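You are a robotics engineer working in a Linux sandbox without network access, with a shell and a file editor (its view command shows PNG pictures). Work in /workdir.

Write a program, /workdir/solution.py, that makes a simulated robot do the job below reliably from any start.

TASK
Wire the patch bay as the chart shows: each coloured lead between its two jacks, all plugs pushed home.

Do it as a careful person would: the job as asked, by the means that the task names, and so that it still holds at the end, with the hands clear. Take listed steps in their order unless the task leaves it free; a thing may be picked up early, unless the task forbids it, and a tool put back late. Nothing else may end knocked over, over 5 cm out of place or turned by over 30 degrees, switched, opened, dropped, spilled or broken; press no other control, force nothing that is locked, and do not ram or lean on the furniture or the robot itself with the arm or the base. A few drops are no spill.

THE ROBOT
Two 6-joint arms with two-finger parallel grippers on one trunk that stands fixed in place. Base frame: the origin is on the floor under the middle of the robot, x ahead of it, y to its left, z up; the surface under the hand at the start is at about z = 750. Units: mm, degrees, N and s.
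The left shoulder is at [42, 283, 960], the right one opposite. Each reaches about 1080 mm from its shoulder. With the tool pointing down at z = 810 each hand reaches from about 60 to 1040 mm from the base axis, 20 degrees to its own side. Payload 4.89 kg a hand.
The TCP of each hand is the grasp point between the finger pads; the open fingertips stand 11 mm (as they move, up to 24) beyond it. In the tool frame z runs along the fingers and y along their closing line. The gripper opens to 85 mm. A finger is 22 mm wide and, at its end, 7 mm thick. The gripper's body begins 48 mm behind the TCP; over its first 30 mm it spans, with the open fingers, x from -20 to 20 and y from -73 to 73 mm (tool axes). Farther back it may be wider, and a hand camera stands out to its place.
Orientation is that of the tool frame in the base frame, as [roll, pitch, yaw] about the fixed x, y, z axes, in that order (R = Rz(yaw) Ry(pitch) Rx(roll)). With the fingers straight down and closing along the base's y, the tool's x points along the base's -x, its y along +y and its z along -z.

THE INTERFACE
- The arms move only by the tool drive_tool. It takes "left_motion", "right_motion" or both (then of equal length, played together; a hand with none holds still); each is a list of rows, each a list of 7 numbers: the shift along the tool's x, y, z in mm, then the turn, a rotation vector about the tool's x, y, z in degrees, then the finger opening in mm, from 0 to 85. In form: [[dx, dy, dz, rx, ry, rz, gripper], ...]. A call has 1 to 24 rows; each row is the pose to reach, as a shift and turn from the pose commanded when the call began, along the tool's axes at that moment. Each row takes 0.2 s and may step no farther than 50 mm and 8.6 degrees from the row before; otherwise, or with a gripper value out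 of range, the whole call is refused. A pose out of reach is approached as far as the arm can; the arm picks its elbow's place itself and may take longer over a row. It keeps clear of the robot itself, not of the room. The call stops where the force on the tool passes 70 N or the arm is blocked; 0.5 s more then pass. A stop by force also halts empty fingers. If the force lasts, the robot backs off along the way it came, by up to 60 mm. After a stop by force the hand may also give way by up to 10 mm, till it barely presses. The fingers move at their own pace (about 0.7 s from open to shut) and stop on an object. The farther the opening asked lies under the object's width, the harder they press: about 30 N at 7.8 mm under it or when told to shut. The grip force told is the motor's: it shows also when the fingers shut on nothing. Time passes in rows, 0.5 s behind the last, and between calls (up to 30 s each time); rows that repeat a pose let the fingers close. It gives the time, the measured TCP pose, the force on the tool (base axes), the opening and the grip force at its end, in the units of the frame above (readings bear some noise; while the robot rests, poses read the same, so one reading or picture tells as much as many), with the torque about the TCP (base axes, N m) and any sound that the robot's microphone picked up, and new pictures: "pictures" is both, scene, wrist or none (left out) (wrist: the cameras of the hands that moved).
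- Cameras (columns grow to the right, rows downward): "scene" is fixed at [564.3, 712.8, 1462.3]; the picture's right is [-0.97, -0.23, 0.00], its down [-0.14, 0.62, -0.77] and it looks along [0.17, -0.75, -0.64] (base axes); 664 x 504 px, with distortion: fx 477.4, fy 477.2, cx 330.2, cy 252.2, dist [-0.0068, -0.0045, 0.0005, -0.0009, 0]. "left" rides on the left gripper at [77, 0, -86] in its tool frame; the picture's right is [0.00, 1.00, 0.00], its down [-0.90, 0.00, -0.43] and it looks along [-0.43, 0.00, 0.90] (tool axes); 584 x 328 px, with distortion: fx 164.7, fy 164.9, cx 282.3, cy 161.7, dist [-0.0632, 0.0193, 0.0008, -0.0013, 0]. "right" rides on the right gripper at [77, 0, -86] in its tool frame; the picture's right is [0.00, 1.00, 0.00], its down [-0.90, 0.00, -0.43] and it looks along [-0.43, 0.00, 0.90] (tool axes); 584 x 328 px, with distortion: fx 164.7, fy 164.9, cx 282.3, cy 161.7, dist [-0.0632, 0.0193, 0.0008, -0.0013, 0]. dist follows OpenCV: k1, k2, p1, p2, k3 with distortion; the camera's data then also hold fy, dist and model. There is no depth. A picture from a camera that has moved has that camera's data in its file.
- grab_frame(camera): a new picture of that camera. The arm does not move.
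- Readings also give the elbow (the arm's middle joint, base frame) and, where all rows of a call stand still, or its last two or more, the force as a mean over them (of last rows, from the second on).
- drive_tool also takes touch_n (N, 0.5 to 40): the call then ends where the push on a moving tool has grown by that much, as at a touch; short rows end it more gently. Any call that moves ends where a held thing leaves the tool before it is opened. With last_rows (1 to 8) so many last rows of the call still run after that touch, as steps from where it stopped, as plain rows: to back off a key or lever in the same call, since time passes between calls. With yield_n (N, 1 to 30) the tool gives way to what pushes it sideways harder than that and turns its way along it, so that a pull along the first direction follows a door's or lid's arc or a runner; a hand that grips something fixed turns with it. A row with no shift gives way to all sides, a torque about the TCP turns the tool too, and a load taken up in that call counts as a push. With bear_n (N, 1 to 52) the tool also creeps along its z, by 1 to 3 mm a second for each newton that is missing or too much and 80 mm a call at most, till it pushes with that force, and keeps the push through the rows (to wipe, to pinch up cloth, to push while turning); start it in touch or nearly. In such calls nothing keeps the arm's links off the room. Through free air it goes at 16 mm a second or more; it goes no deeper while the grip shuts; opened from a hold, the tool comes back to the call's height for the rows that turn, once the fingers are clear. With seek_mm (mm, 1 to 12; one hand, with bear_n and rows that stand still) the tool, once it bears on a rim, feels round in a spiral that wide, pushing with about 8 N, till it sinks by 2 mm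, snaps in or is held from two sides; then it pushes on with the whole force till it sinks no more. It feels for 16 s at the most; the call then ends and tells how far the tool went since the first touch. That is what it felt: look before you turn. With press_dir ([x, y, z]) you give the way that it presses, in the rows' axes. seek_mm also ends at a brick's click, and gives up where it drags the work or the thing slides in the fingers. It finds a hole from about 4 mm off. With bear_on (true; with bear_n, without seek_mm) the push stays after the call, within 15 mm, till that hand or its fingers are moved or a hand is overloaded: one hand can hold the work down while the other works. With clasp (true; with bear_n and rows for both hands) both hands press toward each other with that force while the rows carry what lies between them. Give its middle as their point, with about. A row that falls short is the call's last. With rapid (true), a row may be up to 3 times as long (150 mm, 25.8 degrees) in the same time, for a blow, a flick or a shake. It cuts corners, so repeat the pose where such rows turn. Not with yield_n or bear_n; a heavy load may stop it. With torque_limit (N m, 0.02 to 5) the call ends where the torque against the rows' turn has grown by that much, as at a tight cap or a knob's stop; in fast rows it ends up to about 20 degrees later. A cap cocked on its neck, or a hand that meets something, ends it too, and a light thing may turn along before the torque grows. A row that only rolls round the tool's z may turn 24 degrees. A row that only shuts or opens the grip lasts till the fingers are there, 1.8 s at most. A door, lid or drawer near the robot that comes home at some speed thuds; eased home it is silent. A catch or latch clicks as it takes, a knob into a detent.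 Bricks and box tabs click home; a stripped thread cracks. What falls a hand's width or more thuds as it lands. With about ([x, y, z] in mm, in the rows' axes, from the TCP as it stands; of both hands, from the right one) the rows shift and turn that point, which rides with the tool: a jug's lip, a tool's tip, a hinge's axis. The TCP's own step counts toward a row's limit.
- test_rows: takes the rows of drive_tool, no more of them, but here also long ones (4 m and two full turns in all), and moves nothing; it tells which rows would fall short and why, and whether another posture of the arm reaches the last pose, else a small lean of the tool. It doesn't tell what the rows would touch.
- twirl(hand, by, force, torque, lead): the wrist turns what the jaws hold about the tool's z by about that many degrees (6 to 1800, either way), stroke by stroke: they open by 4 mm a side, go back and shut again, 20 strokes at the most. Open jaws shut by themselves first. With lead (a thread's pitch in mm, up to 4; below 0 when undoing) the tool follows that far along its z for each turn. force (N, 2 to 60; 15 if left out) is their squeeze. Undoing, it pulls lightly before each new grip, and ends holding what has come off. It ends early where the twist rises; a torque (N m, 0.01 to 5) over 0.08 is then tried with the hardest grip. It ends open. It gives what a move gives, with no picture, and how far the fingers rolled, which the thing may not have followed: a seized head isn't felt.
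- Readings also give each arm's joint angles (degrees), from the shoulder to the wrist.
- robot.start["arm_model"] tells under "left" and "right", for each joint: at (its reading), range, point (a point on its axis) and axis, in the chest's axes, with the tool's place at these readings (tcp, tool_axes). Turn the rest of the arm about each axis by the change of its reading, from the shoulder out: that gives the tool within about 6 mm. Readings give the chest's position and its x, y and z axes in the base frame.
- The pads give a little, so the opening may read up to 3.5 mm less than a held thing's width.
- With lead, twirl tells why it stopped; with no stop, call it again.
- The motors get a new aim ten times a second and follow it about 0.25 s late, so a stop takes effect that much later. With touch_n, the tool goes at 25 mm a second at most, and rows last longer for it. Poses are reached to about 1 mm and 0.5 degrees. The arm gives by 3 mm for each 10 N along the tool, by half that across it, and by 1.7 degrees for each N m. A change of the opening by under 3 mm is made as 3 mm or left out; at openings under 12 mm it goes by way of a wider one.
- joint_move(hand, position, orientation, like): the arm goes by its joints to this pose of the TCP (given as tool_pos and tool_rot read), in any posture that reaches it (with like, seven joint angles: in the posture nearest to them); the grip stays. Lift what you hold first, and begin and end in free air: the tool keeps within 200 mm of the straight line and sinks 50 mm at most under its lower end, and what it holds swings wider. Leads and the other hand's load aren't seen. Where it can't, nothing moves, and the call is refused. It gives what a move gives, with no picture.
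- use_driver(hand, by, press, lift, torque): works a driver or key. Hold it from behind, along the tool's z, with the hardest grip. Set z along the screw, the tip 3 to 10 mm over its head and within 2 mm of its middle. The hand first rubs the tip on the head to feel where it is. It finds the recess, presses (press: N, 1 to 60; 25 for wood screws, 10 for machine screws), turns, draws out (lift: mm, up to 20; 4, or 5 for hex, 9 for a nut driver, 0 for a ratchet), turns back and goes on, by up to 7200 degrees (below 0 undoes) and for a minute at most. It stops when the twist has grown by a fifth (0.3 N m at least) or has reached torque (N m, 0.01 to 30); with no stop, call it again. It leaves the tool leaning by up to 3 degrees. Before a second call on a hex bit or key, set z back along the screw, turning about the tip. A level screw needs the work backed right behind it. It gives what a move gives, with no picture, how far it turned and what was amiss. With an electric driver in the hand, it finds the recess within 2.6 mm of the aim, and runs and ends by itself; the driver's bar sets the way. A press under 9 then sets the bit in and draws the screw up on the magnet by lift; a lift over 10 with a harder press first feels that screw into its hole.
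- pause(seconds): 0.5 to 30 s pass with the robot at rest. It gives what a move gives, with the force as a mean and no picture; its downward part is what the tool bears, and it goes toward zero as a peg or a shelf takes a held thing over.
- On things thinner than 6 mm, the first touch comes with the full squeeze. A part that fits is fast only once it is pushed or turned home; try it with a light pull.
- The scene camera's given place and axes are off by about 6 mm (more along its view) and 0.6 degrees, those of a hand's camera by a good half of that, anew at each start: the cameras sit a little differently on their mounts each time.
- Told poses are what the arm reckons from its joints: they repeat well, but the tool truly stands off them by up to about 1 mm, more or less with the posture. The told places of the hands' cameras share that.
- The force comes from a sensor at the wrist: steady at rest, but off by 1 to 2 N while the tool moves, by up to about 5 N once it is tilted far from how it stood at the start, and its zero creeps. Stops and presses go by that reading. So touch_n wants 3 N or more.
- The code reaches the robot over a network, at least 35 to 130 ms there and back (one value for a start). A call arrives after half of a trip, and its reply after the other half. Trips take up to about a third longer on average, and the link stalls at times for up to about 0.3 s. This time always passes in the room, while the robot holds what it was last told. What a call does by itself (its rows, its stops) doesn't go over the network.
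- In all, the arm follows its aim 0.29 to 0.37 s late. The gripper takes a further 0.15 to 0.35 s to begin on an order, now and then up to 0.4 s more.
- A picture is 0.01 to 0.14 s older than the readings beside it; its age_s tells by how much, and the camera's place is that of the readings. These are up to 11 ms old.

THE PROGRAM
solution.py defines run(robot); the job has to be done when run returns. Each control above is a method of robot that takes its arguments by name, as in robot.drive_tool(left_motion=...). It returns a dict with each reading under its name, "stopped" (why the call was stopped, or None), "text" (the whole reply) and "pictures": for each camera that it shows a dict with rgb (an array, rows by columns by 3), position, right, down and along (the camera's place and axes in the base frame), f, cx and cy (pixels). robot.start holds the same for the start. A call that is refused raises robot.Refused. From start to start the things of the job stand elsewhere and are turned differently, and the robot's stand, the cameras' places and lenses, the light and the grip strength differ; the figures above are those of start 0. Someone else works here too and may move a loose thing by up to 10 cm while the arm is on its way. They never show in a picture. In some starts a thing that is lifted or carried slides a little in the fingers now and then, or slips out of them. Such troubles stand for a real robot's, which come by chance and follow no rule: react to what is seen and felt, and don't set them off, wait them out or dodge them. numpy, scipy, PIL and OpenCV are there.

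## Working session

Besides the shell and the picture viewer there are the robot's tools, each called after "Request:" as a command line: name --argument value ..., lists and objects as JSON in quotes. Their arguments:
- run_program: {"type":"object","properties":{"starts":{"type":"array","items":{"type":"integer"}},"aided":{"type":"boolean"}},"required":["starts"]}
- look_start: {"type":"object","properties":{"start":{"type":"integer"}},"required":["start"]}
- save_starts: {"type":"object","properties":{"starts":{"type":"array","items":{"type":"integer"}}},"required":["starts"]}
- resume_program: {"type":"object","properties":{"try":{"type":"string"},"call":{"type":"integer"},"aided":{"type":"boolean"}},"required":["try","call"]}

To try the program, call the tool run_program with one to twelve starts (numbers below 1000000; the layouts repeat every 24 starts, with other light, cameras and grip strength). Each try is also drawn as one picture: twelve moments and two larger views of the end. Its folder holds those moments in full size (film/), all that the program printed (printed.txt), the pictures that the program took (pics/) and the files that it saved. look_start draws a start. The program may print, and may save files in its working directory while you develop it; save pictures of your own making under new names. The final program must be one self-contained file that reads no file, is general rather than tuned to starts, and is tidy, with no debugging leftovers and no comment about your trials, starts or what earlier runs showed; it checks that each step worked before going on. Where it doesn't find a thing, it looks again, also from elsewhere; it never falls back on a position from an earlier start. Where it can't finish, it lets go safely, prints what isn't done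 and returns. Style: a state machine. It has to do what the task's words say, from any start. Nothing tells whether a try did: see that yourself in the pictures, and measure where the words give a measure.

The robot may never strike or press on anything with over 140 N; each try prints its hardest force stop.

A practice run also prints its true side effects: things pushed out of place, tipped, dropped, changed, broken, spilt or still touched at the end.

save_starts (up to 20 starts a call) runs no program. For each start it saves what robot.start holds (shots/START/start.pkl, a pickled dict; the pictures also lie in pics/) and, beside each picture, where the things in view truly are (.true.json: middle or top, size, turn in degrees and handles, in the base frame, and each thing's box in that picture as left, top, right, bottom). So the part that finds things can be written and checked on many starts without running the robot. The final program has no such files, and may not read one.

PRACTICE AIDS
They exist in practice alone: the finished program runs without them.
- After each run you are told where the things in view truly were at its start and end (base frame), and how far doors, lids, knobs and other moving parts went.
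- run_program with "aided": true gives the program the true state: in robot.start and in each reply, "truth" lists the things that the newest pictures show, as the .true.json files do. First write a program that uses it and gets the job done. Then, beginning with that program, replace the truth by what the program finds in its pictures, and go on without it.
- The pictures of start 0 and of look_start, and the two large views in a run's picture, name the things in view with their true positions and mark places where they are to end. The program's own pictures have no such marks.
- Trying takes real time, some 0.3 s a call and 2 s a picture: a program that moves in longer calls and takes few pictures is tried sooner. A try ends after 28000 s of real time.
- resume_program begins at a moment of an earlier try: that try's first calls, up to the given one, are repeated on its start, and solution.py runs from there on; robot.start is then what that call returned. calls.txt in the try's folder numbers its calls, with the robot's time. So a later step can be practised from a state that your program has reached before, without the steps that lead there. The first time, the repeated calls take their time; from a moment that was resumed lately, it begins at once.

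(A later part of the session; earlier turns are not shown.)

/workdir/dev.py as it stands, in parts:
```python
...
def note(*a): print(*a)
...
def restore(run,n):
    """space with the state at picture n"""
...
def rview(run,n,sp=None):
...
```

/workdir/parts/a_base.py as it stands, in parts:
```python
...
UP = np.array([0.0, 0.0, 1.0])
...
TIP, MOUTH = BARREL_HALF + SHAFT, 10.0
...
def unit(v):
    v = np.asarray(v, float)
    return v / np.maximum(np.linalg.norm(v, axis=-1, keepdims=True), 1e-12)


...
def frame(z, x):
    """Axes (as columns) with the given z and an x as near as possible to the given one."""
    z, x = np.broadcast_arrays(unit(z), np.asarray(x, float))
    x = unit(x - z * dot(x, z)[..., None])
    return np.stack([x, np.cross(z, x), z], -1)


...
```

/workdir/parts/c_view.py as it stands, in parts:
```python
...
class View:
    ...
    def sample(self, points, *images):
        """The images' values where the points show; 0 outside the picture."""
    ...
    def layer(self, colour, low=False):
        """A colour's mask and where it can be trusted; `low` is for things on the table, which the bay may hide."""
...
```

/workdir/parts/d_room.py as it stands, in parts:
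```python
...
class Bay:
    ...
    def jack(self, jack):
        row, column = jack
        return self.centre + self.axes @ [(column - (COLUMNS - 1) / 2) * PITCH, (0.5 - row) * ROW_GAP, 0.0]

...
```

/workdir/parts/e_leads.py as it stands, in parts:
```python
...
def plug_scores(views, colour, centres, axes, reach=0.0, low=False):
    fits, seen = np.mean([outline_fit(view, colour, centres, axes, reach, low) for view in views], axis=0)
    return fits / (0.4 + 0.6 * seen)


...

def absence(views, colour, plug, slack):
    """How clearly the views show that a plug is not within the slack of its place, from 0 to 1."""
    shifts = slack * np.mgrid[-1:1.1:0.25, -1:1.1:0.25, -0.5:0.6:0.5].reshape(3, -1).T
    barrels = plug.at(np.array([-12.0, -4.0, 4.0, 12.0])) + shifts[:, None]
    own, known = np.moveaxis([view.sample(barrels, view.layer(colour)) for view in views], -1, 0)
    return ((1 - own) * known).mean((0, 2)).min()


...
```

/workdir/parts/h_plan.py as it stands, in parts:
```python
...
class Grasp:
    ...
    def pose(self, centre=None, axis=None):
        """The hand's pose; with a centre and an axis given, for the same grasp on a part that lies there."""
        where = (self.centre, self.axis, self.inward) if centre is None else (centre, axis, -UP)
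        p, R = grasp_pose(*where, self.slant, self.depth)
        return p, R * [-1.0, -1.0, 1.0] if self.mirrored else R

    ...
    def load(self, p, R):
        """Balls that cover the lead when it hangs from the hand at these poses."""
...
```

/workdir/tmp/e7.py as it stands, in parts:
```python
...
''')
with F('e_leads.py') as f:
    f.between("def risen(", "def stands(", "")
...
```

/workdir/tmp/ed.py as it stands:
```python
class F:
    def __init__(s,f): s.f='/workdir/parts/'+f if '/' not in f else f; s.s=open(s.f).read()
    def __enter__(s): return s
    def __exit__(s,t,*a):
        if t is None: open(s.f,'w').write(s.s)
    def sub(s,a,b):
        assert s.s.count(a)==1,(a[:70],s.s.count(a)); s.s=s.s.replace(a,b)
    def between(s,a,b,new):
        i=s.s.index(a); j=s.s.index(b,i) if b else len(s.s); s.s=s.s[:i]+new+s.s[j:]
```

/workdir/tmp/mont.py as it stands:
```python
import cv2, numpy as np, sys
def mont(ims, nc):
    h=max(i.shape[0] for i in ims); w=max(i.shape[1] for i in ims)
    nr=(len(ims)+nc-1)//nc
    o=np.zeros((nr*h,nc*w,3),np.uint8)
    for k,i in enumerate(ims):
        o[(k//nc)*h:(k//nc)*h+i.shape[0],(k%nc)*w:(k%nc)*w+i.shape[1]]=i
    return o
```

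```bash
cd /workdir && cat tmp/j4.py; cat devhead.py; cat tmp/x_abort.py; cat dev.py; cat tmp/ls2.py
```

```text
from dev import *
import dev; dev.note=lambda *a:None
data=pickle.load(open('/workdir/tmp/j3.pkl','rb')); res=[]; part=int(sys.argv[1])
for r,col,p,j,cap in data[part::4]:
    sp=restore(r,p); v=rview(r,p,sp); mouth=sp.bay.jack(j); eye=v.pose()[0]; ax=frame(UP,mouth-eye)
    g=np.mgrid[-30:31:2.,-24:25:1.5,-.6:.61:.15,-.6:.61:.1].reshape(4,-1).T
    axes=unit(np.c_[g[:,2:],-np.ones(len(g))]@ax.T); tips=mouth+np.c_[g[:,:2],np.zeros(len(g))]@ax.T
    c=tips-TIP*axes; k=v.sample(c,v.layer(col)).prod(-1)>0.15
    so=plug_scores([v],col,c[k],axes[k],1.5) if k.any() else np.zeros(1)
    out=[]
    for tilt,sh in ((.1,1.),(.15,1.5),(.2,2.)):
        h=np.mgrid[-sh:sh+.01:sh/2,-sh:sh+.01:sh/2,-tilt:tilt+.01:tilt/3,-tilt:tilt+.01:tilt/3].reshape(4,-1).T
        a=unit(np.c_[h[:,2:],-np.ones(len(h))]@ax.T); cc=mouth+np.c_[h[:,:2],np.zeros(len(h))]@ax.T-(TIP-MOUTH+.5)*a
        out.append(plug_scores([v],col,cc,a,1.5).max())
    res.append((r,col,p,cap,out,so.max()))
pickle.dump(res,open(f'/workdir/tmp/j4_{part}.pkl','wb'))


import pickle as _pk, time as _tm, os as _os, traceback as _tb
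_D = {"t": 0.0, "n": 0, "log": None, "t0": _tm.time(), "calls": 0}
np.set_printoptions(suppress=True, linewidth=200, legacy="1.25") if np.__version__ >= "2" else np.set_printoptions(suppress=True, linewidth=200)
def note(*a):
    if _D["log"] is None: _D["log"] = open("log.txt", "w")
    print(f"[{_D['t']:6.1f} c{_D['calls']} p{_D['n']}]", *a, file=_D["log"], flush=True)
def watch(robot):
    for name in ("drive_tool", "grab_frame", "pause"):
        def wrapped(*a, _f=getattr(robot, name), **k):
            r = _f(*a, **k); _D["t"] = r.get("time_s", _D["t"]); _D["calls"] += 1
            if r.get("stopped") and "touch_n" not in k: note("    STOPPED", r["stopped"])
            return r
        setattr(robot, name, wrapped)
def _truth(truth, col):
    out = []
    for t in truth or []:
        if t["name"] == col + " plug":
            y = np.radians(t["yaw"]); ti = np.radians(t["tilt"])
            a = np.array([np.sin(y) * np.sin(ti), -np.cos(y) * np.sin(ti), -np.cos(ti)])
            out.append((np.array(t["centre"]) - 9 * a, a))
    return out
def against(p, view, colour):
    truth = _truth(getattr(view, "truth", None), colour)
    if not truth: return "-"
    c, a = min(truth, key=lambda q: np.linalg.norm(q[0] - p.centre)); d = p.centre - c; al = d @ a
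    return f"TRUE along {al:.1f} off {(d - al * a).round(1)} ang {angle_between(a, p.axis):.1f}"
def dump(view, reply, arm, space):
    _D["n"] += 1; view.n = _D["n"]; view.truth = reply.get("truth"); _os.makedirs("d", exist_ok=True)
    d = {k: v for k, v in reply["pictures"][view.camera.name].items() if k != "rgb"}
    d.update(truth=view.truth, cam=view.camera.name, mount=view.camera.mount.copy(), gain=view.camera.gain, mat_level=view.camera.mat_level,
             arms={a.name: (a.p, a.R, a.width) for a in space.arms}, seated=dict(space.seated),
             sags={c: (s.bends, s.doubt) for c, s in space.sags.items()}, loose={c: (p.centre, p.axis, p.score) for c, p in space.loose.items()},
             lying={c: (l.cord, [(p.centre, p.axis) for p in l.plugs]) for c, l in space.lying.items()},
             bay=space.bay and (space.bay.centre, space.bay.yaw), chart=space.chart and (space.chart.foot, space.chart.yaw), table=vars(space.table))
    _pk.dump(d, open(f"d/{view.n:03d}.pkl", "wb"))
    cv2.imwrite(f"d/{view.n:03d}.png", reply["pictures"][view.camera.name]["rgb"][..., ::-1])
def show(views, space):
    for v in views:
        im = np.ascontiguousarray((np.clip(v.rgb, 0, 1) * 255).astype(np.uint8)[..., ::-1])
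        px = lambda p: tuple(np.clip(v.project(p), -5000, 5000).round().astype(int).tolist())
        ps = list(space.loose.values())
        for l in space.lying.values():
            for b in l.cord: cv2.circle(im, px(b[:3]), 1, (255, 0, 255), -1)
            ps += l.plugs
        for c in set(space.seated.values()):
            for b in space.cord(c): cv2.circle(im, px(b[:3]), 1, (255, 0, 255), -1)
        for p in ps:
            cv2.line(im, px(p.at(-16.)), px(p.at(16.)), (255, 255, 0), 1); cv2.circle(im, px(p.at(TIP)), 2, (0, 255, 255), 1)
        cv2.imwrite(f"d/o{v.n:03d}.jpg", im)
_MAXSET = 9
_RESUME = None
class _P(_pk.Pickler):
    def persistent_id(self, o):
        if o is _D["robot"]: return "robot"
        if isinstance(o, type) and globals().get(o.__name__) is o and o.__module__ == Job.__module__: return o.__name__
        if isinstance(o, type) and o.__name__ == "Job": return "Job"
class _U(_pk.Unpickler):
    def persistent_load(self, k): return _D["robot"] if k == "robot" else globals()[k]
class Job(Job):
    def recover(self):
        if sum(self.setbacks.values()) >= _MAXSET + _D.get("set0", 0):
            note("ABORT"); self.work.look(); [self.work.look(a) for a in self.arms]
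            return None
        return super().recover()
    def choose_lead(self):
        self.views = []
        for a in self.arms: a.reply = None
        try:
            with open(f"d/state_{_D['calls']}.pkl", "wb") as f: _P(f).dump((self, _D["n"]))
        except Exception as e: note("no snapshot", e)
        return super().choose_lead()
def run(robot):
    _D["robot"] = robot
    watch(robot)
    try:
        if _RESUME and robot.start.get("time_s", 0) > 1:
            job, _D["n"] = _U(open(f"/workdir/runs/{_RESUME[0]}/d/state_{_RESUME[1]}.pkl", "rb")).load(); _D["calls"] = _RESUME[1]
            _D["set0"] = sum(job.setbacks.values())
            job.survey = job.choose_lead
            for k, v in dict(shifts=collections.Counter(), bay_sure=True).items():
                if not hasattr(job, k): setattr(job, k, v)
        else:
            job = Job(robot)
        job.run()
    except Exception:
        note("CRASH", _tb.format_exc()); print(_tb.format_exc()[-400:])
    note("END real", round(_tm.time() - _D["t0"]))
import glob,sys,pickle,json,time
def note(*a): print(*a)
for f in sorted(glob.glob('/workdir/parts/*.py')): exec(compile(open(f).read(),f,'exec'))
sys.path.insert(0,'/workdir/tmp')
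from mont import mont
np.set_printoptions(suppress=True,linewidth=160,legacy="1.25")
def start_views(s):
    st=pickle.load(open(f'/workdir/shots/{s}/start.pkl','rb'))
    return st,[View(Camera(n,st['pictures'][n]),st['pictures'][n],None if n=='scene' else 85) for n in ('scene','left','right')]
def ld(run,n): return pickle.load(open(glob.glob(f'/workdir/runs/{run}*')[0]+f'/{n}.pkl','rb'))
def bgr(v): return np.ascontiguousarray((np.clip(v.rgb,0,1)*255).astype(np.uint8)[...,::-1])
class Fake:
    def __init__(s,st): s.start=st
def put(arm,p,R):
    arm.read({arm.name+'_tool_pos':p,arm.name+'_tool_rot':Rotation.from_matrix(R).as_euler('xyz',degrees=True),arm.name+'_ft_force':[0,0,0],arm.name+'_gripper_width':28})
def fake_space(s):
    st,vs=start_views(s); T=Table(vs); V=vs[0]; arms=[Arm(Fake(st),n) for n in ('left','right')]; sp=Space(arms,T,np.array(st["pictures"]["scene"]["position"]))
    sp.chart=search_chart(V,T.point(T.front+400,(T.left+T.right)/2),360,bearing(T.axes[:,0])-90+np.arange(-40,41,2.))[0]
    sp.bay=search_bay([V],T.point(T.front+280,(T.left+T.right)/2),300,bearing(T.axes[:,0])-90+np.arange(-35,36,1.),{})[0]
    sp.mark(V)
    for a in arms: put(a,*sp.rest_pose(a))
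    return sp,V,sp.chart.read(V)
def draw(v,leads={},plugs=(),scale=1.0):
    im=cv2.resize(bgr(v),None,fx=scale,fy=scale,interpolation=cv2.INTER_CUBIC)
    def px(p): return tuple(np.clip((v.project(p)+.5)*scale-.5,-5000,5000).round().astype(int).tolist())
    ps=list(plugs)
    for c,l in leads.items():
        for b in l.cord: cv2.circle(im,px(b[:3]),1,(255,0,255),-1)
        ps+=l.plugs
    for p in ps:
        cv2.line(im,px(p.at(-16.)),px(p.at(16.)),(255,255,0),1); cv2.circle(im,px(p.at(TIP)),2,(0,255,255),1)
    return im
def cmp_plug(p,truth):
    if not truth: return None
    c,a=min(truth,key=lambda q:np.linalg.norm(q[0]-p.centre)); d=p.centre-c; al=d@a
    return f'along {al:.1f} off {(d-al*a).round(1)} ang {angle_between(a,p.axis):.1f} score {p.score:.2f}'
def rundir(run): return (glob.glob(f'/workdir/runs/{run}')+sorted(glob.glob(f'/workdir/runs/{run}*')))[0]
def dd(run,n):
    r=rundir(run); d=pickle.load(open(f'{r}/d/{n:03d}.pkl','rb')); d['rgb']=cv2.imread(f'{r}/d/{n:03d}.png')[...,::-1].copy(); return d
def restore(run,n):
    """space with the state at picture n"""
    d=dd(run,n); s=int(rundir(run).split('start')[-1].split('_')[0])
    st=pickle.load(open(f'/workdir/shots/{s%24}/start.pkl','rb'))
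    T=Table.__new__(Table); vars(T).update(d['table'])
    arms=[Arm(Fake(st),k) for k in ('left','right')]; sp=Space(arms,T,np.array(st["pictures"]["scene"]["position"]))
    sp.bay=Bay(*d['bay']); sp.chart=Chart(*d['chart']); sp.seated=d['seated']; sp.loose={c:Plug(*v) for c,v in d['loose'].items()}
    sp.sags={c:Sag(*v) for c,v in d.get('sags',{}).items()}
    sp.lying={c:Lead(cord,[Plug(*p) for p in ps]) for c,(cord,ps) in d['lying'].items()}
    for _ in range(2):
        for a in arms: put(a,*sp.rest_pose(a)); a.stand_by()
    for a in arms: put(a,*d['arms'][a.name][:2]); a.width=d['arms'][a.name][2]
    return sp
def rview(run,n,sp=None):
    d=dd(run,n); cam=Camera(d['cam'],d); cam.mount=d['mount']; cam.gain=d['gain']; cam.mat_share=2.; cam.mat_level=d['mat_level']
    v=View(cam,d,None if d['cam']=='scene' else d['arms'][d['cam']][2]); v.truth=d['truth']; v.n=n; v.d=d
    if sp:
        keep=[(a.p,a.R,a.width) for a in sp.arms]
        for a in sp.arms: put(a,*d['arms'][a.name][:2])
        sp.mark(v,next((a for a in sp.arms if a.name==d['cam']),None))
        for a,k in zip(sp.arms,keep): put(a,*k[:2]); a.width=k[2]
    return v
W={'red': [(0, 0), (1, 1)], 'blue': [(0, 1), (1, 0)], 'yellow': [(0, 2), (1, 3)], 'green': [(0, 3), (1, 5)], 'white': [(0, 4), (1, 4)], 'purple': [(0, 6), (1, 7)], 'orange': [(0, 7), (1, 6)]}
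BGR={'red':(0,0,255),'blue':(255,80,0),'yellow':(0,230,230),'green':(0,180,0),'white':(255,255,255),'purple':(200,0,160),'orange':(0,130,255)}
def topmap(sp,extra=(),sc=1.0):
    T=sp.table; im=np.full((int(760*sc),int(1400*sc),3),60,np.uint8)
    def px(p): q=np.asarray(p)@T.axes; return int((T.left+30-q[1])*sc),int((T.front+680-q[0])*sc)
    cv2.rectangle(im,px(T.point(T.front,T.left)),px(T.point(T.back,T.right)),(90,110,90),-1)
    for b in sp.fixtures():
        for p in b.rim(4.): cv2.circle(im,px(p),1,(0,0,0),-1)
    for j in JACKS: cv2.circle(im,px(sp.bay.jack(j)),int(6*sc),BGR.get(sp.seated.get(j),(150,150,150)),-1 if j in sp.seated else 1)
    for c,l in sp.lying.items():
        for b in l.beads: cv2.circle(im,px(b[:3]),int(b[3]*sc),BGR[c],1)
    for p in extra: cv2.circle(im,px(p),2,(255,0,255),-1)
    return im
def dump(*a): pass
def show(*a): pass
def against(*a): return ''
def fake_work(sp):
    w=Work.__new__(Work); w.space=sp; w.arms=sp.arms; return w
exec('def _truth'+open('/workdir/devhead.py').read().split('def _truth')[1].split('def dump')[0])
true_plugs=_truth
import sys,glob,re
for d in sorted(glob.glob(f'/workdir/runs/{sys.argv[1]}*'),key=lambda d:int(d.split('start')[-1].split('_')[0])):
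    L=open(d+'/log.txt').read().splitlines(); out=[]; pend=None; col=''; side=''
    for l in L:
        m=re.match(r'\[ *([\d.]+) c(\d+) p(\d+)\] (.*)',l)
        if not m: continue
        t=m[4].strip()
        if t.startswith('STATE'): col=t.split()[-1]
        if t.startswith('side'): side=t
        if t.startswith('landing'):
            j=re.search(r'\] (None|\(1, \d\))',t)[1]; s=side.split(); pend=f"{col[:3]} p{m[3]} s{s[1]} l{s[5][:-2]} d{s[7]} {j[-2] if j!='None' else '-'}"
        if t.startswith('placed') and pend and t.split()[1][:3]==pend[:3]:
            tip=re.search(r'tip \[(.*?)\]',t)[1].replace('.','').split(); tilt=re.search(r'tilt (\d+)',t)[1]
            out.append(pend+f" tip {','.join(tip)} t{tilt}"); pend=None
        if t.startswith('rests') and pend: out.append(pend+' RESTS'); pend=None
    print(d.split('/')[-1][4:], ' | '.join(o for o in out if len(sys.argv)<3 or o[:3] in sys.argv[2:]))
```

```bash
cd /workdir && cat parts/c_view.py parts/d_room.py
```

```text
# ------------------------------------------------------------------- pictures

MAT_TINT = np.array([0.905, 1.0, 0.81])
HUES = {"red": (3, 9), "orange": (25, 8), "yellow": (47, 10), "green": (135, 22),
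        "blue": (218, 20), "purple": (278, 25)}
COLOURS = list(HUES) + ["white"]
CAMERA_AXES = spin([0.0, -CAMERA_TILT, 0.0]) @ np.array([[0, -1.0, 0], [1, 0, 0], [0, 0, 1]])


def mat_pixels(rgb, slack=0.13):
    """Which colours are the mat's, but for a cast of at most the slack between red and blue."""
    red, green, blue = np.moveaxis(np.log((rgb + 0.005) / MAT_TINT), -1, 0)
    return (np.abs(red - blue) < slack) & (np.abs(green - (red + blue) / 2) < 0.075) & (rgb[..., 1] > 0.14) & (rgb[..., 1] < 0.82)


class Camera:
    """What is learnt of one camera: its colour cast and how it truly sits on its mount."""

    def __init__(self, name, picture):
        self.name = name
        self.mount = np.zeros(6)
        self.gain, self.mat_level, self.mat_share = np.ones(3, np.float32), 0.45, 0.0
        ahead = np.arange(500.0, 950.0, 10.0)[:, None, None] * heading(np.arange(-30.0, 31.0)) + UP * TABLE_Z
        colours = View(self, picture).sample(ahead, cv2.blur(picture["rgb"].astype(np.float32) / 255, (7, 7)))
        if (mat := mat_pixels(colours, 0.6)).sum() > 50:
            self.gain, self.mat_share = self.gain_for(colours[mat]), 0.0
        self.balance(picture["rgb"])

    @staticmethod
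    def gain_for(mat):
        return (MAT_TINT / np.median(mat / mat[:, 1:2], axis=0)).astype(np.float32)

    def balance(self, rgb):
        smooth = cv2.blur(rgb.astype(np.float32) / 255, (7, 7))
        mat = mat_pixels(smooth * self.gain)
        if mat.mean() > 0.05:
            self.mat_level = float(np.median(smooth[mat][:, 1]))
            if mat.mean() > 0.6 * self.mat_share:
                self.gain, self.mat_share = self.gain_for(smooth[mat]), max(mat.mean(), self.mat_share)


class View:
    """One picture, with its geometry and the colours found in it."""

    def __init__(self, camera, picture, opening=None):
        self.camera = camera
        camera.balance(picture["rgb"])
        self.rgb = picture["rgb"].astype(np.float32) / 255 * camera.gain
        self.mat_level = camera.mat_level
        self.grey = self.rgb.mean(-1)
        self.hsv = cv2.cvtColor(cv2.GaussianBlur(self.rgb, (0, 0), 0.6), cv2.COLOR_RGB2HSV)
        self.told_place = np.array(picture["position"], float)
        self.told_axes = frame(picture["along"], picture["right"])
        self.focal = np.array([picture["f"], picture.get("fy", picture["f"])], float)
        self.centre = np.array([picture["cx"], picture["cy"]], float)
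        self.dist = np.array(picture.get("dist", np.zeros(5)), float)
        self.masks, self.layers = {}, {}
        self.on_chart = self.on_bay = np.zeros(self.grey.shape, np.float32)
        self.clear = np.ones(self.grey.shape, np.float32)
        if opening is not None:
            self._blank_fingers(opening)

    def _blank_fingers(self, opening):
        axes, place = CAMERA_AXES @ spin(self.camera.mount[3:]), CAMERA_AT + CAMERA_AXES @ self.camera.mount[:3]
        blocked = np.zeros(self.grey.shape, np.uint8)
        for part in hand_parts(opening):
            local = (part - place) @ axes
            local[:, 2] = np.maximum(local[:, 2], 12.0)
            corners = local[:, :2] / local[:, 2:]
            corners = np.where(np.linalg.norm(corners, axis=1, keepdims=True) < 2, self._pixels(local),
                               self.centre + 0.95 * self.focal * corners)
            cv2.fillConvexPoly(blocked, cv2.convexHull(corners.round().astype(np.int32)), 1)
        dark = cv2.dilate((self.hsv[..., 2] < 0.22).astype(np.uint8), np.ones((3, 3), np.uint8))
        blocked = cv2.erode(blocked, np.ones((5, 5), np.uint8)) | cv2.dilate(blocked, np.ones((9, 9), np.uint8)) & dark
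        self.clear[blocked > 0] = 0.0

    def pose(self, mount=None):
        mount = self.camera.mount if mount is None else mount
        return self.told_place + self.told_axes @ mount[:3], self.told_axes @ spin(mount[3:])

    def _pixels(self, local):
        xy = np.clip(local[..., :2] / np.maximum(local[..., 2:], 1e-3), -2.6, 2.6)
        x, y = xy[..., 0], xy[..., 1]
        k1, k2, p1, p2, k3 = self.dist
        r = x * x + y * y
        scale = np.maximum(1 + r * (k1 + r * (k2 + r * k3)), 0.8)
        bent = np.stack([x * scale + 2 * p1 * x * y + p2 * (r + 2 * x * x),
                         y * scale + p1 * (r + 2 * y * y) + 2 * p2 * x * y], -1)
        return np.where(local[..., 2:] > 1.0, bent * self.focal + self.centre, -1e4)

    def project(self, points, mount=None):
        place, axes = self.pose(mount)
        return self._pixels((np.asarray(points, float) - place) @ axes)

    def cover(self, points, border=2):
        """The pixels that a convex body with these points on it covers."""
        place, axes = self.pose()
        local = (points - place) @ axes
        local = local[np.linalg.norm(local[:, :2], axis=1) < 2.6 * local[:, 2]]
        covered = np.zeros(self.grey.shape, np.uint8)
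        if len(local) > 2:
            cv2.fillConvexPoly(covered, cv2.convexHull(self._pixels(local).round().astype(np.int32)), 1)
        return cv2.dilate(covered, np.ones((2 * border + 1,) * 2, np.uint8)).astype(np.float32)

    def sample(self, points, *images):
        """The images' values where the points show; 0 outside the picture."""
        uv = self.project(points).astype(np.float32)
        shape, count = uv.shape[:-1], uv[..., 0].size
        uv = np.pad(uv.reshape(-1, 2), ((0, -count % 256), (0, 0))).reshape(-1, 256, 2)
        values = [cv2.remap(image, uv, None, cv2.INTER_LINEAR).reshape((-1,) + image.shape[2:])[:count]
                  .reshape(shape + image.shape[2:]) for image in images]
        return values[0] if len(values) == 1 else values

    def core_hue(self):
        """The hue of the most vivid pixels nearby; the blurred edge of one lead may have the hue of another."""
        weight = (self.hsv[..., 1:2] * self.hsv[..., 2:] ** 0.5) ** 5 + 1e-7
        vivid = cv2.GaussianBlur(self.rgb * weight, (0, 0), 1.0) / cv2.GaussianBlur(weight, (0, 0), 1.0)[..., None]
        return cv2.cvtColor(vivid, cv2.COLOR_RGB2HSV)[..., 0]

    def mask(self, colour):
        """How well each pixel fits a lead's colour, from 0 to 1."""
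        if colour not in self.masks:
            hue, saturation, value = np.moveaxis(self.hsv, -1, 0)
            if colour == "shaded white":
                red, green, blue = np.moveaxis(cv2.GaussianBlur(self.rgb, (0, 0), 0.8) + 0.002, -1, 0)
                fit = (ramp(np.abs(red / green - 1.03), 0.1, 0.05) * ramp(np.abs(blue / red - 0.89), 0.11, 0.06)
                       * ramp(green / self.mat_level, 0.35, 0.55))
                fit = np.maximum(fit, self.mask("white"))
            elif colour == "white":
                red, green, blue = np.moveaxis(cv2.GaussianBlur(self.rgb, (0, 0), 0.6), -1, 0)
                level = np.minimum(np.minimum(red, green), blue) / self.mat_level
                above = cv2.morphologyEx(level, cv2.MORPH_TOPHAT, cv2.getStructuringElement(cv2.MORPH_ELLIPSE, (29, 29)))
                greenness = 1 - (red + blue) / np.maximum(2 * green, 0.02)
                fit = ramp(above, 0.15, 0.55) * ramp(saturation, 0.32, 0.22) * ramp(greenness, 0.125, 0.085)
            else:
                middle, width = HUES[colour]
                chroma = saturation * value / (value + 0.03)
                off = np.maximum(np.abs(wrap(hue - middle)), np.abs(wrap(self.core_hue - middle)))
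                fit = ramp(off, 1.5 * width, width) * ramp(value, 0.05, 0.11)
                fit = fit * (ramp(chroma, 0.26, 0.46) if colour == "green" else ramp(chroma, 0.16, 0.46))
            self.masks[colour] = fit.astype(np.float32)
        return self.masks[colour]

    def layer(self, colour, low=False):
        """A colour's mask and where it can be trusted; `low` is for things on the table, which the bay may hide."""
        if (colour, low) not in self.layers:
            others = np.max([self.mask(other) for other in HUES if other != colour], axis=0)
            solid = cv2.erode(others, np.ones((3, 3), np.uint8))
            known = self.clear * (1 - self.on_chart) * (1 - low * self.on_bay) * ramp(solid, 0.9, 0.6)
            own = self.mask("shaded white" if colour == "white" and not low else colour)
            self.layers[colour, low] = np.dstack([cv2.GaussianBlur(own, (0, 0), 0.7), known]).astype(np.float32)
        return self.layers[colour, low]

    def shades(self):
        """Brightness and tint, scaled so that a step of 1 is a clear edge; then how white a pixel is, and whether it shows."""
        red, green, blue = np.moveaxis(np.log(cv2.GaussianBlur(self.rgb, (0, 0), 0.6) + 0.03), -1, 0)
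        tints = cv2.GaussianBlur(np.dstack([red - blue, red + blue - 2 * green]), (0, 0), 0.8)
        white = (ramp(np.abs(tints[..., 0] - 0.06), 0.26, 0.14) * ramp(np.abs(tints[..., 1] + 0.04), 0.22, 0.12)
                 * ramp(self.grey / self.mat_level, 0.35, 0.6))
        return np.dstack([3.0 * green, 6.0 * tints, white * self.clear]).astype(np.float32)


def plane_grid(centre, axes, half, step):
    """Points on a plane; the first index runs along axes[:, 0], the second along axes[:, 1]."""
    a, b = (np.arange(-round(h / step), round(h / step) + 1) * step for h in half)
    return centre + a[:, None, None] * axes[:, 0] + b[None, :, None] * axes[:, 1]


# ------------------------------------------------------------- table and bay

class Table:
    """The green top. Its axes point away from the robot and to the left; a wall runs along its right edge."""

    def __init__(self, views):
        step = 5.0
        grid = plane_grid(np.array([600.0, 0.0, TABLE_Z]), np.eye(3), (1100, 1400), step)
        green = np.zeros(grid.shape[:2], bool)
        for view in views:
            mat, place = mat_pixels(cv2.blur(view.rgb, (3, 3))), view.pose()[0]
            steep = np.linalg.norm(flat(grid - place), axis=-1) < 2.2 * (place[2] - TABLE_Z)
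            green |= ndimage.binary_opening((view.sample(grid, mat * view.clear) > 0.5) & steep, np.ones((5, 5)))
        labels, count = ndimage.label(ndimage.binary_closing(green, np.ones((9, 9))))
        if count == 0:
            raise Setback("the table is not in view")
        points = grid[labels == 1 + np.argmax(np.bincount(labels.ravel())[1:])]

        def extent(yaw):
            local = points @ frame(UP, heading(yaw))
            return np.percentile(local[:, :2], [0.3, 99.7], axis=0) + [[-4.0], [4.0]]

        def edge_sharpness(yaw):
            local = points @ frame(UP, heading(yaw))
            counts = [np.histogram(local[:, k], np.arange(-2000, 2000, 10.0))[0] for k in (0, 1)]
            return sum(np.sum(np.diff(ndimage.gaussian_filter1d(c.astype(float), 1.5)) ** 2) for c in counts)

        facing = bearing(points.mean(0))
        yaw = max(facing + np.arange(-44, 45, 0.5), key=edge_sharpness)
        self.axes = frame(UP, heading(yaw))
        (self.front, self.right), (self.back, self.left) = extent(yaw)

    def point(self, depth, side, height=0.0):
        return self.axes @ [depth, side, TABLE_Z + height]

    def block(self, depths, sides, heights):
        low, high = (self.point(*corner) for corner in zip(depths, sides, heights))
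        return Box((low + high) / 2, self.axes, np.abs((high - low) @ self.axes) / 2)

    def surroundings(self):
        """The top, the wall on the right with the board that hangs on it, and the things kept along the back."""
        far = 3000.0
        return [self.block((-far, far), (-far, far), (-far, 0.0)),
                self.block((-far, far), (-far, self.right + 12), (-far, far)),
                self.block((self.front - 345, self.front + 345), (-far, self.right + 70), (242.0, far)),
                self.block((self.front + 660, far), (-far, far), (-far, 280.0))]

    def margin(self, points):
        """Distance to the nearest edge, below 0 off the table."""
        depth, side, _ = np.moveaxis(points @ self.axes, -1, 0)
        return np.min([depth - self.front, self.back - depth, side - self.right, self.left - side], axis=0)


def ring_response(image, step):
    """Peaks at bright rings with a dark hole, in a top view with `step` mm a pixel."""
    n = int(12 / step)
    radius = np.hypot(*np.mgrid[-n:n + 1, -n:n + 1]) * step
    level = np.sqrt(np.maximum(image, 0.0))

    def zone(weight):
        return cv2.filter2D(level, -1, (weight / weight.sum()).astype(np.float32))

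    hole = zone(ramp(radius, 3.5, 2.0))
    ring = ramp(np.abs(radius - 6.2), 2.4, 1.2)
    around = zone(ramp(np.abs(radius - 11.0), 1.8, 0.8))
    y, x = np.mgrid[-n:n + 1, -n:n + 1]
    halves = [zone(ring * (side >= 0)) for side in (x, -x, y, -y)]
    return 0.5 * (np.min(halves, axis=0) + zone(ring)) - 0.6 * hole - 0.4 * around


class Bay:
    """The patch bay. Its axes run along the rows to the right, from the IN row to the OUT row, and up."""

    def __init__(self, centre, yaw):
        self.centre, self.yaw = np.array(centre, float), float(yaw)

    @property
    def axes(self):
        return frame(UP, heading(self.yaw))

    def jack(self, jack):
        row, column = jack
        return self.centre + self.axes @ [(column - (COLUMNS - 1) / 2) * PITCH, (0.5 - row) * ROW_GAP, 0.0]

    def bottom(self, jack):
        return self.jack(jack) - SHAFT * UP

    def jacks(self):
        return np.array([self.jack(j) for j in JACKS])

    def box(self):
        return Box(self.centre - UP * BAY_HEIGHT / 2, self.axes, np.r_[BAY_HALF, BAY_HEIGHT / 2])

    def sunk(self, tips):
        """How deep these tips would be in the case, where there is no jack to take them."""
        off_jack = np.linalg.norm(flat(tips[..., None, :] - self.jacks()), axis=-1).min(-1)
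        return np.maximum(-2.0 - self.box().distance(tips), 0.0) * ramp(off_jack, 4.0, 8.0)


def match_pattern(layers, size, pattern, yaws, edge):
    """Slides a weighted pattern of (layer, cell offset, weight) over top views: (cell, yaw, strength)."""
    n = size - 2 * edge
    best = (None, 0.0, -np.inf)
    for yaw in yaws:
        total = np.zeros((n, n), np.float32)
        for layer, offset, weight in pattern(yaw):
            i, j = np.round(offset[:2]).astype(int) + edge
            total += weight * layers[layer][i:i + n, j:j + n]
        i, j = np.unravel_index(np.argmax(total), total.shape)
        if total[i, j] > best[2]:
            best = ((i + edge, j + edge), yaw, float(total[i, j]))
    return best


def search_bay(views, centre, half, yaws, seated, step=2.0, slack=0):
    """Best match in the views of the open jacks and the plugs that are seated, each within the slack: (bay, strength)."""
    grid = plane_grid(flat(centre) + UP * PANEL_Z, np.eye(3), (half + 190, half + 190), step)
    layers, disc = collections.defaultdict(float), cv2.getStructuringElement(cv2.MORPH_ELLIPSE, (2 * int(slack / step) + 1,) * 2)
    for view in views:
        grey, clear = view.sample(grid, view.grey, view.clear)
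        shown = {colour: 0.05 * view.sample(grid + UP * BARREL_HALF, view.mask(colour)) for colour in seated.values()}
        shown[None] = np.clip(ring_response(grey, step), -0.02, 0.1) * (cv2.erode(clear, np.ones((9, 9))) > 0.9)
        for key, layer in shown.items():
            layers[key] += cv2.GaussianBlur(cv2.dilate(layer, disc), (0, 0), 0.8 + slack / 3) / len(views)

    def pattern(yaw):
        bay = Bay(np.zeros(3), yaw)
        return ([(seated.get(jack), bay.jack(jack) / step, 1 / len(JACKS)) for jack in JACKS]
                + [(None, bay.jack(beyond) / step, -1 / len(JACKS)) for beyond in itertools.product((OUT, IN), (-1, COLUMNS))])

    cell, yaw, strength = match_pattern(layers, len(grid), pattern, yaws, int(190 / step))
    return Bay(grid[cell], yaw), strength


def sight_jacks(view, bay, reach=5.0, skip=()):
    """The open jacks that show clearly near their expected places: [(view, jack, pixel)]."""
    step, found = 0.5, []
    place = view.pose()[0]
    for jack in JACKS:
        way = bay.jack(jack) - place
        if jack in skip or angle_between(way, -UP) > 58 or np.linalg.norm(way) > 340:
            continue
        grid = plane_grid(bay.jack(jack), bay.axes, (reach + 12, reach + 12), step)
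        grey, clear = view.sample(grid, view.grey, view.clear)
        response = ring_response(grey, step)[24:-24, 24:-24]
        i, j = np.unravel_index(np.argmax(response), response.shape)
        inside = 0 < i < len(response) - 1 and 0 < j < len(response) - 1
        if not inside or response[i, j] < 0.1 or clear[i + 4:i + 45, j + 4:j + 45].min() < 0.9:
            continue
        shift = [0.5 * (a - c) / (a - 2 * b + c - 1e-9) for a, b, c in (response[i - 1:i + 2, j], response[i, j - 1:j + 2])]
        found.append((view, jack, view.project(grid[i + 24, j + 24] + step * bay.axes[:, :2] @ shift)))
    return found


def fit_bay(sightings, bay, camera=None):
    """The bay's pose that explains the sightings; with a camera given, that camera's mount is fitted too."""
    groups = [(view, list(group)) for view, group in itertools.groupby(sightings, key=lambda s: s[0])]
    slack = np.r_[0.8, 0.8, 0.8, 0.15, 0.15, 0.15]

    def misfit(x):
        trial = Bay(bay.centre + x[:3], bay.yaw + x[3])
        parts = [x[:4] / [30.0, 30.0, 0.2, 5.0], x[4:10] / np.r_[3.0, 3.0, 5.0, 0.4, 0.4, 0.4]]
        for k, (view, group) in enumerate(groups):
            own = x[10 + 6 * k:16 + 6 * k]
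            mount = (x[4:10] if view.camera is camera else view.camera.mount) + own * slack
            error = view.project([trial.jack(jack) for _, jack, _ in group], mount) - [pixel for _, _, pixel in group]
            parts += [np.arcsinh(error.ravel() / 0.4), own * 2.0]
        return np.concatenate(parts)

    x = optimize.least_squares(misfit, np.r_[np.zeros(4), camera.mount if camera else np.zeros(6), np.zeros(6 * len(groups))]).x
    if camera is not None:
        camera.mount = x[4:10]
    return Bay(bay.centre + flat(x[:3]), bay.yaw + x[3])


# ---------------------------------------------------------------------- chart

class Chart:
    """The leaning chart. Its axes run to the right, up its face and out of it."""

    def __init__(self, foot, yaw):
        self.foot, self.yaw = np.array(foot, float), float(yaw)
        self.axes = frame(UP, heading(yaw)) @ spin([90.0 - CHART_LEAN, 0.0, 0.0])

    def spot(self, row, column):
        return self.foot + self.axes @ [(column - (COLUMNS - 1) / 2) * CHART_PITCH, CHART_ROWS[row], 0.0]

    def pattern(self):
        """The printed jacks count for a place, the paper between them against it."""
        spots = [(row, self.spot(row, column), 1 / len(JACKS)) for row, column in JACKS]
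        return spots + [(row, self.spot(row, column - 0.5), -1 / len(JACKS))
                        for row in (OUT, IN) for column in range(COLUMNS + 1)]

    def box(self, border=0.0):
        """The board with the stand behind it."""
        return Box(self.foot + self.axes @ [0.0, CHART_LENGTH / 2, -100.0], self.axes,
                   np.array([CHART_WIDTH / 2, CHART_LENGTH / 2, 100.0]) + border)

    def read(self, view):
        """The wiring {colour: its two jacks}, or None if this view does not show it beyond doubt."""
        patch = plane_grid(np.zeros(3), self.axes, (2.0, 2.0), 2.0).reshape(-1, 3)
        wiring = {}
        for row, column in JACKS:
            spot = self.spot(row, column) + patch
            beside = np.concatenate([self.spot(row, column + side) + patch for side in (-0.5, 0.5)])
            if view.sample(np.concatenate([spot, beside]), view.clear).min() < 0.9:
                return None
            fits = {colour: view.sample(spot, view.mask(colour)).mean() for colour in HUES}
            colour = max(fits, key=fits.get)
            if fits[colour] < 0.4:
                shade = view.sample(spot, view.grey).mean() / max(np.median(view.sample(beside, view.grey)), 0.01)
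                colour = "white" if shade > 0.9 else None
            if colour:
                wiring.setdefault(colour, []).append((row, column))
        return wiring if wiring and all(len(jacks) == 2 for jacks in wiring.values()) else None


def ink(view):
    return cv2.GaussianBlur(np.max([view.mask(colour) for colour in HUES], axis=0), (0, 0), 1.6) * view.clear


def search_chart(view, centre, half, yaws, step=3.0):
    """Best match of the printed jack map in one view: (chart, strength)."""
    grid = plane_grid(flat(centre) + UP * TABLE_Z, np.eye(3), (half + 240, half + 240), step)
    image = ink(view)
    layers = [view.sample(grid + UP * Chart(np.zeros(3), 0.0).spot(row, 0)[2], image) for row in (OUT, IN)]
    cell, yaw, strength = match_pattern(
        layers, len(grid), lambda yaw: [(row, spot / step, weight) for row, spot, weight in Chart(np.zeros(3), yaw).pattern()],
        yaws, int(240 / step))
    return Chart(grid[cell], yaw), strength
```

```bash
cd /workdir/tmp && python3 --version && cat > e40.py <<'EOF'
from ed import F
with F('e_leads.py') as f:
    f.sub('''def absence(views''','''def dropped_in(view, colour, mouth):
    """Whether one view fits a plug in a jack's mouth about as well as a plug on the panel nearby, which has more ways to fit."""
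    axes = frame(UP, mouth - view.pose()[0])

    def best_score(shifts_and_tilts, depth):
        shifts, tilts = np.hsplit(shifts_and_tilts.reshape(4, -1).T, 2)
        ways = unit(tilts @ axes[:, :2].T - UP)
        centres = mouth + shifts @ axes[:, :2].T - (TIP - depth) * ways
        shown = view.sample(centres, view.layer(colour)).prod(-1) > 0.15
        return plug_scores([view], colour, centres[shown], ways[shown], 1.5).max() if shown.any() else 0.0

    inside = best_score(np.mgrid[-1:1:5j, -1:1:5j, -0.1:0.1:7j, -0.1:0.1:7j], MOUTH - 0.5)
    outside = best_score(np.mgrid[-30:31:2.0, -24:25:1.5, -0.6:0.6:9j, -0.6:0.6:13j], 0.0)
    note("   dropped in", round(inside, 2), round(outside, 2))  #D
    return inside > np.clip(outside - 0.17, 0.15, 0.45 if colour == "white" else 1.0)


def absence(views''')
EOF
python3 e40.py && cat > j6.py <<'EOF'
from dev import *
import dev
last=[]
dev.note=lambda *a:last.append(a)
data=pickle.load(open('/workdir/tmp/j3.pkl','rb')); part=int(sys.argv[1])
for r,col,p,j,cap in data[part::2]:
    sp=restore(r,p); v=rview(r,p,sp); t=time.time(); res=dropped_in(v,col,sp.bay.jack(j))
    print(r,col,p,cap,res,last[-1][1:],round(time.time()-t,1),flush=True)
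EOF
cd /workdir; (./py tmp/j6.py 0 > tmp/j6_0.txt &  ./py tmp/j6.py 1 > tmp/j6_1.txt; wait); cat tmp/j6_?.txt | awk '{print ($2=="white"?"w":"c"),$4,$5}' | sort | uniq -c; cat tmp/j6_?.txt | awk '$4!=$5' | sort
```

```text
Python 3.13.15
     51 c False False
      2 c False True
      6 c True False
    130 c True True
     27 w False False
      2 w False True
      1 w True False
     27 w True True
031_start201 yellow 103 True False (0.64, 0.96) 0.3
031_start201 yellow 131 True False (0.65, 0.93) 0.2
031_start201 yellow 54 True False (0.63, 0.98) 0.3
031_start201 yellow 96 True False (0.63, 0.95) 0.3
031_start203 white 70 True False (0.43, 0.74) 0.6
032_start201 yellow 49 False True (0.83, 0.93) 0.3
032_start203 white 46 False True (0.52, 0.73) 0.6
032_start203 white 49 False True (0.56, 0.75) 0.7
033_start101 yellow 76 True False (0.77, 0.96) 0.4
033_start105 yellow 76 True False (0.63, 0.96) 0.4
033_start115 orange 165 False True (0.78, 0.9) 0.3
```

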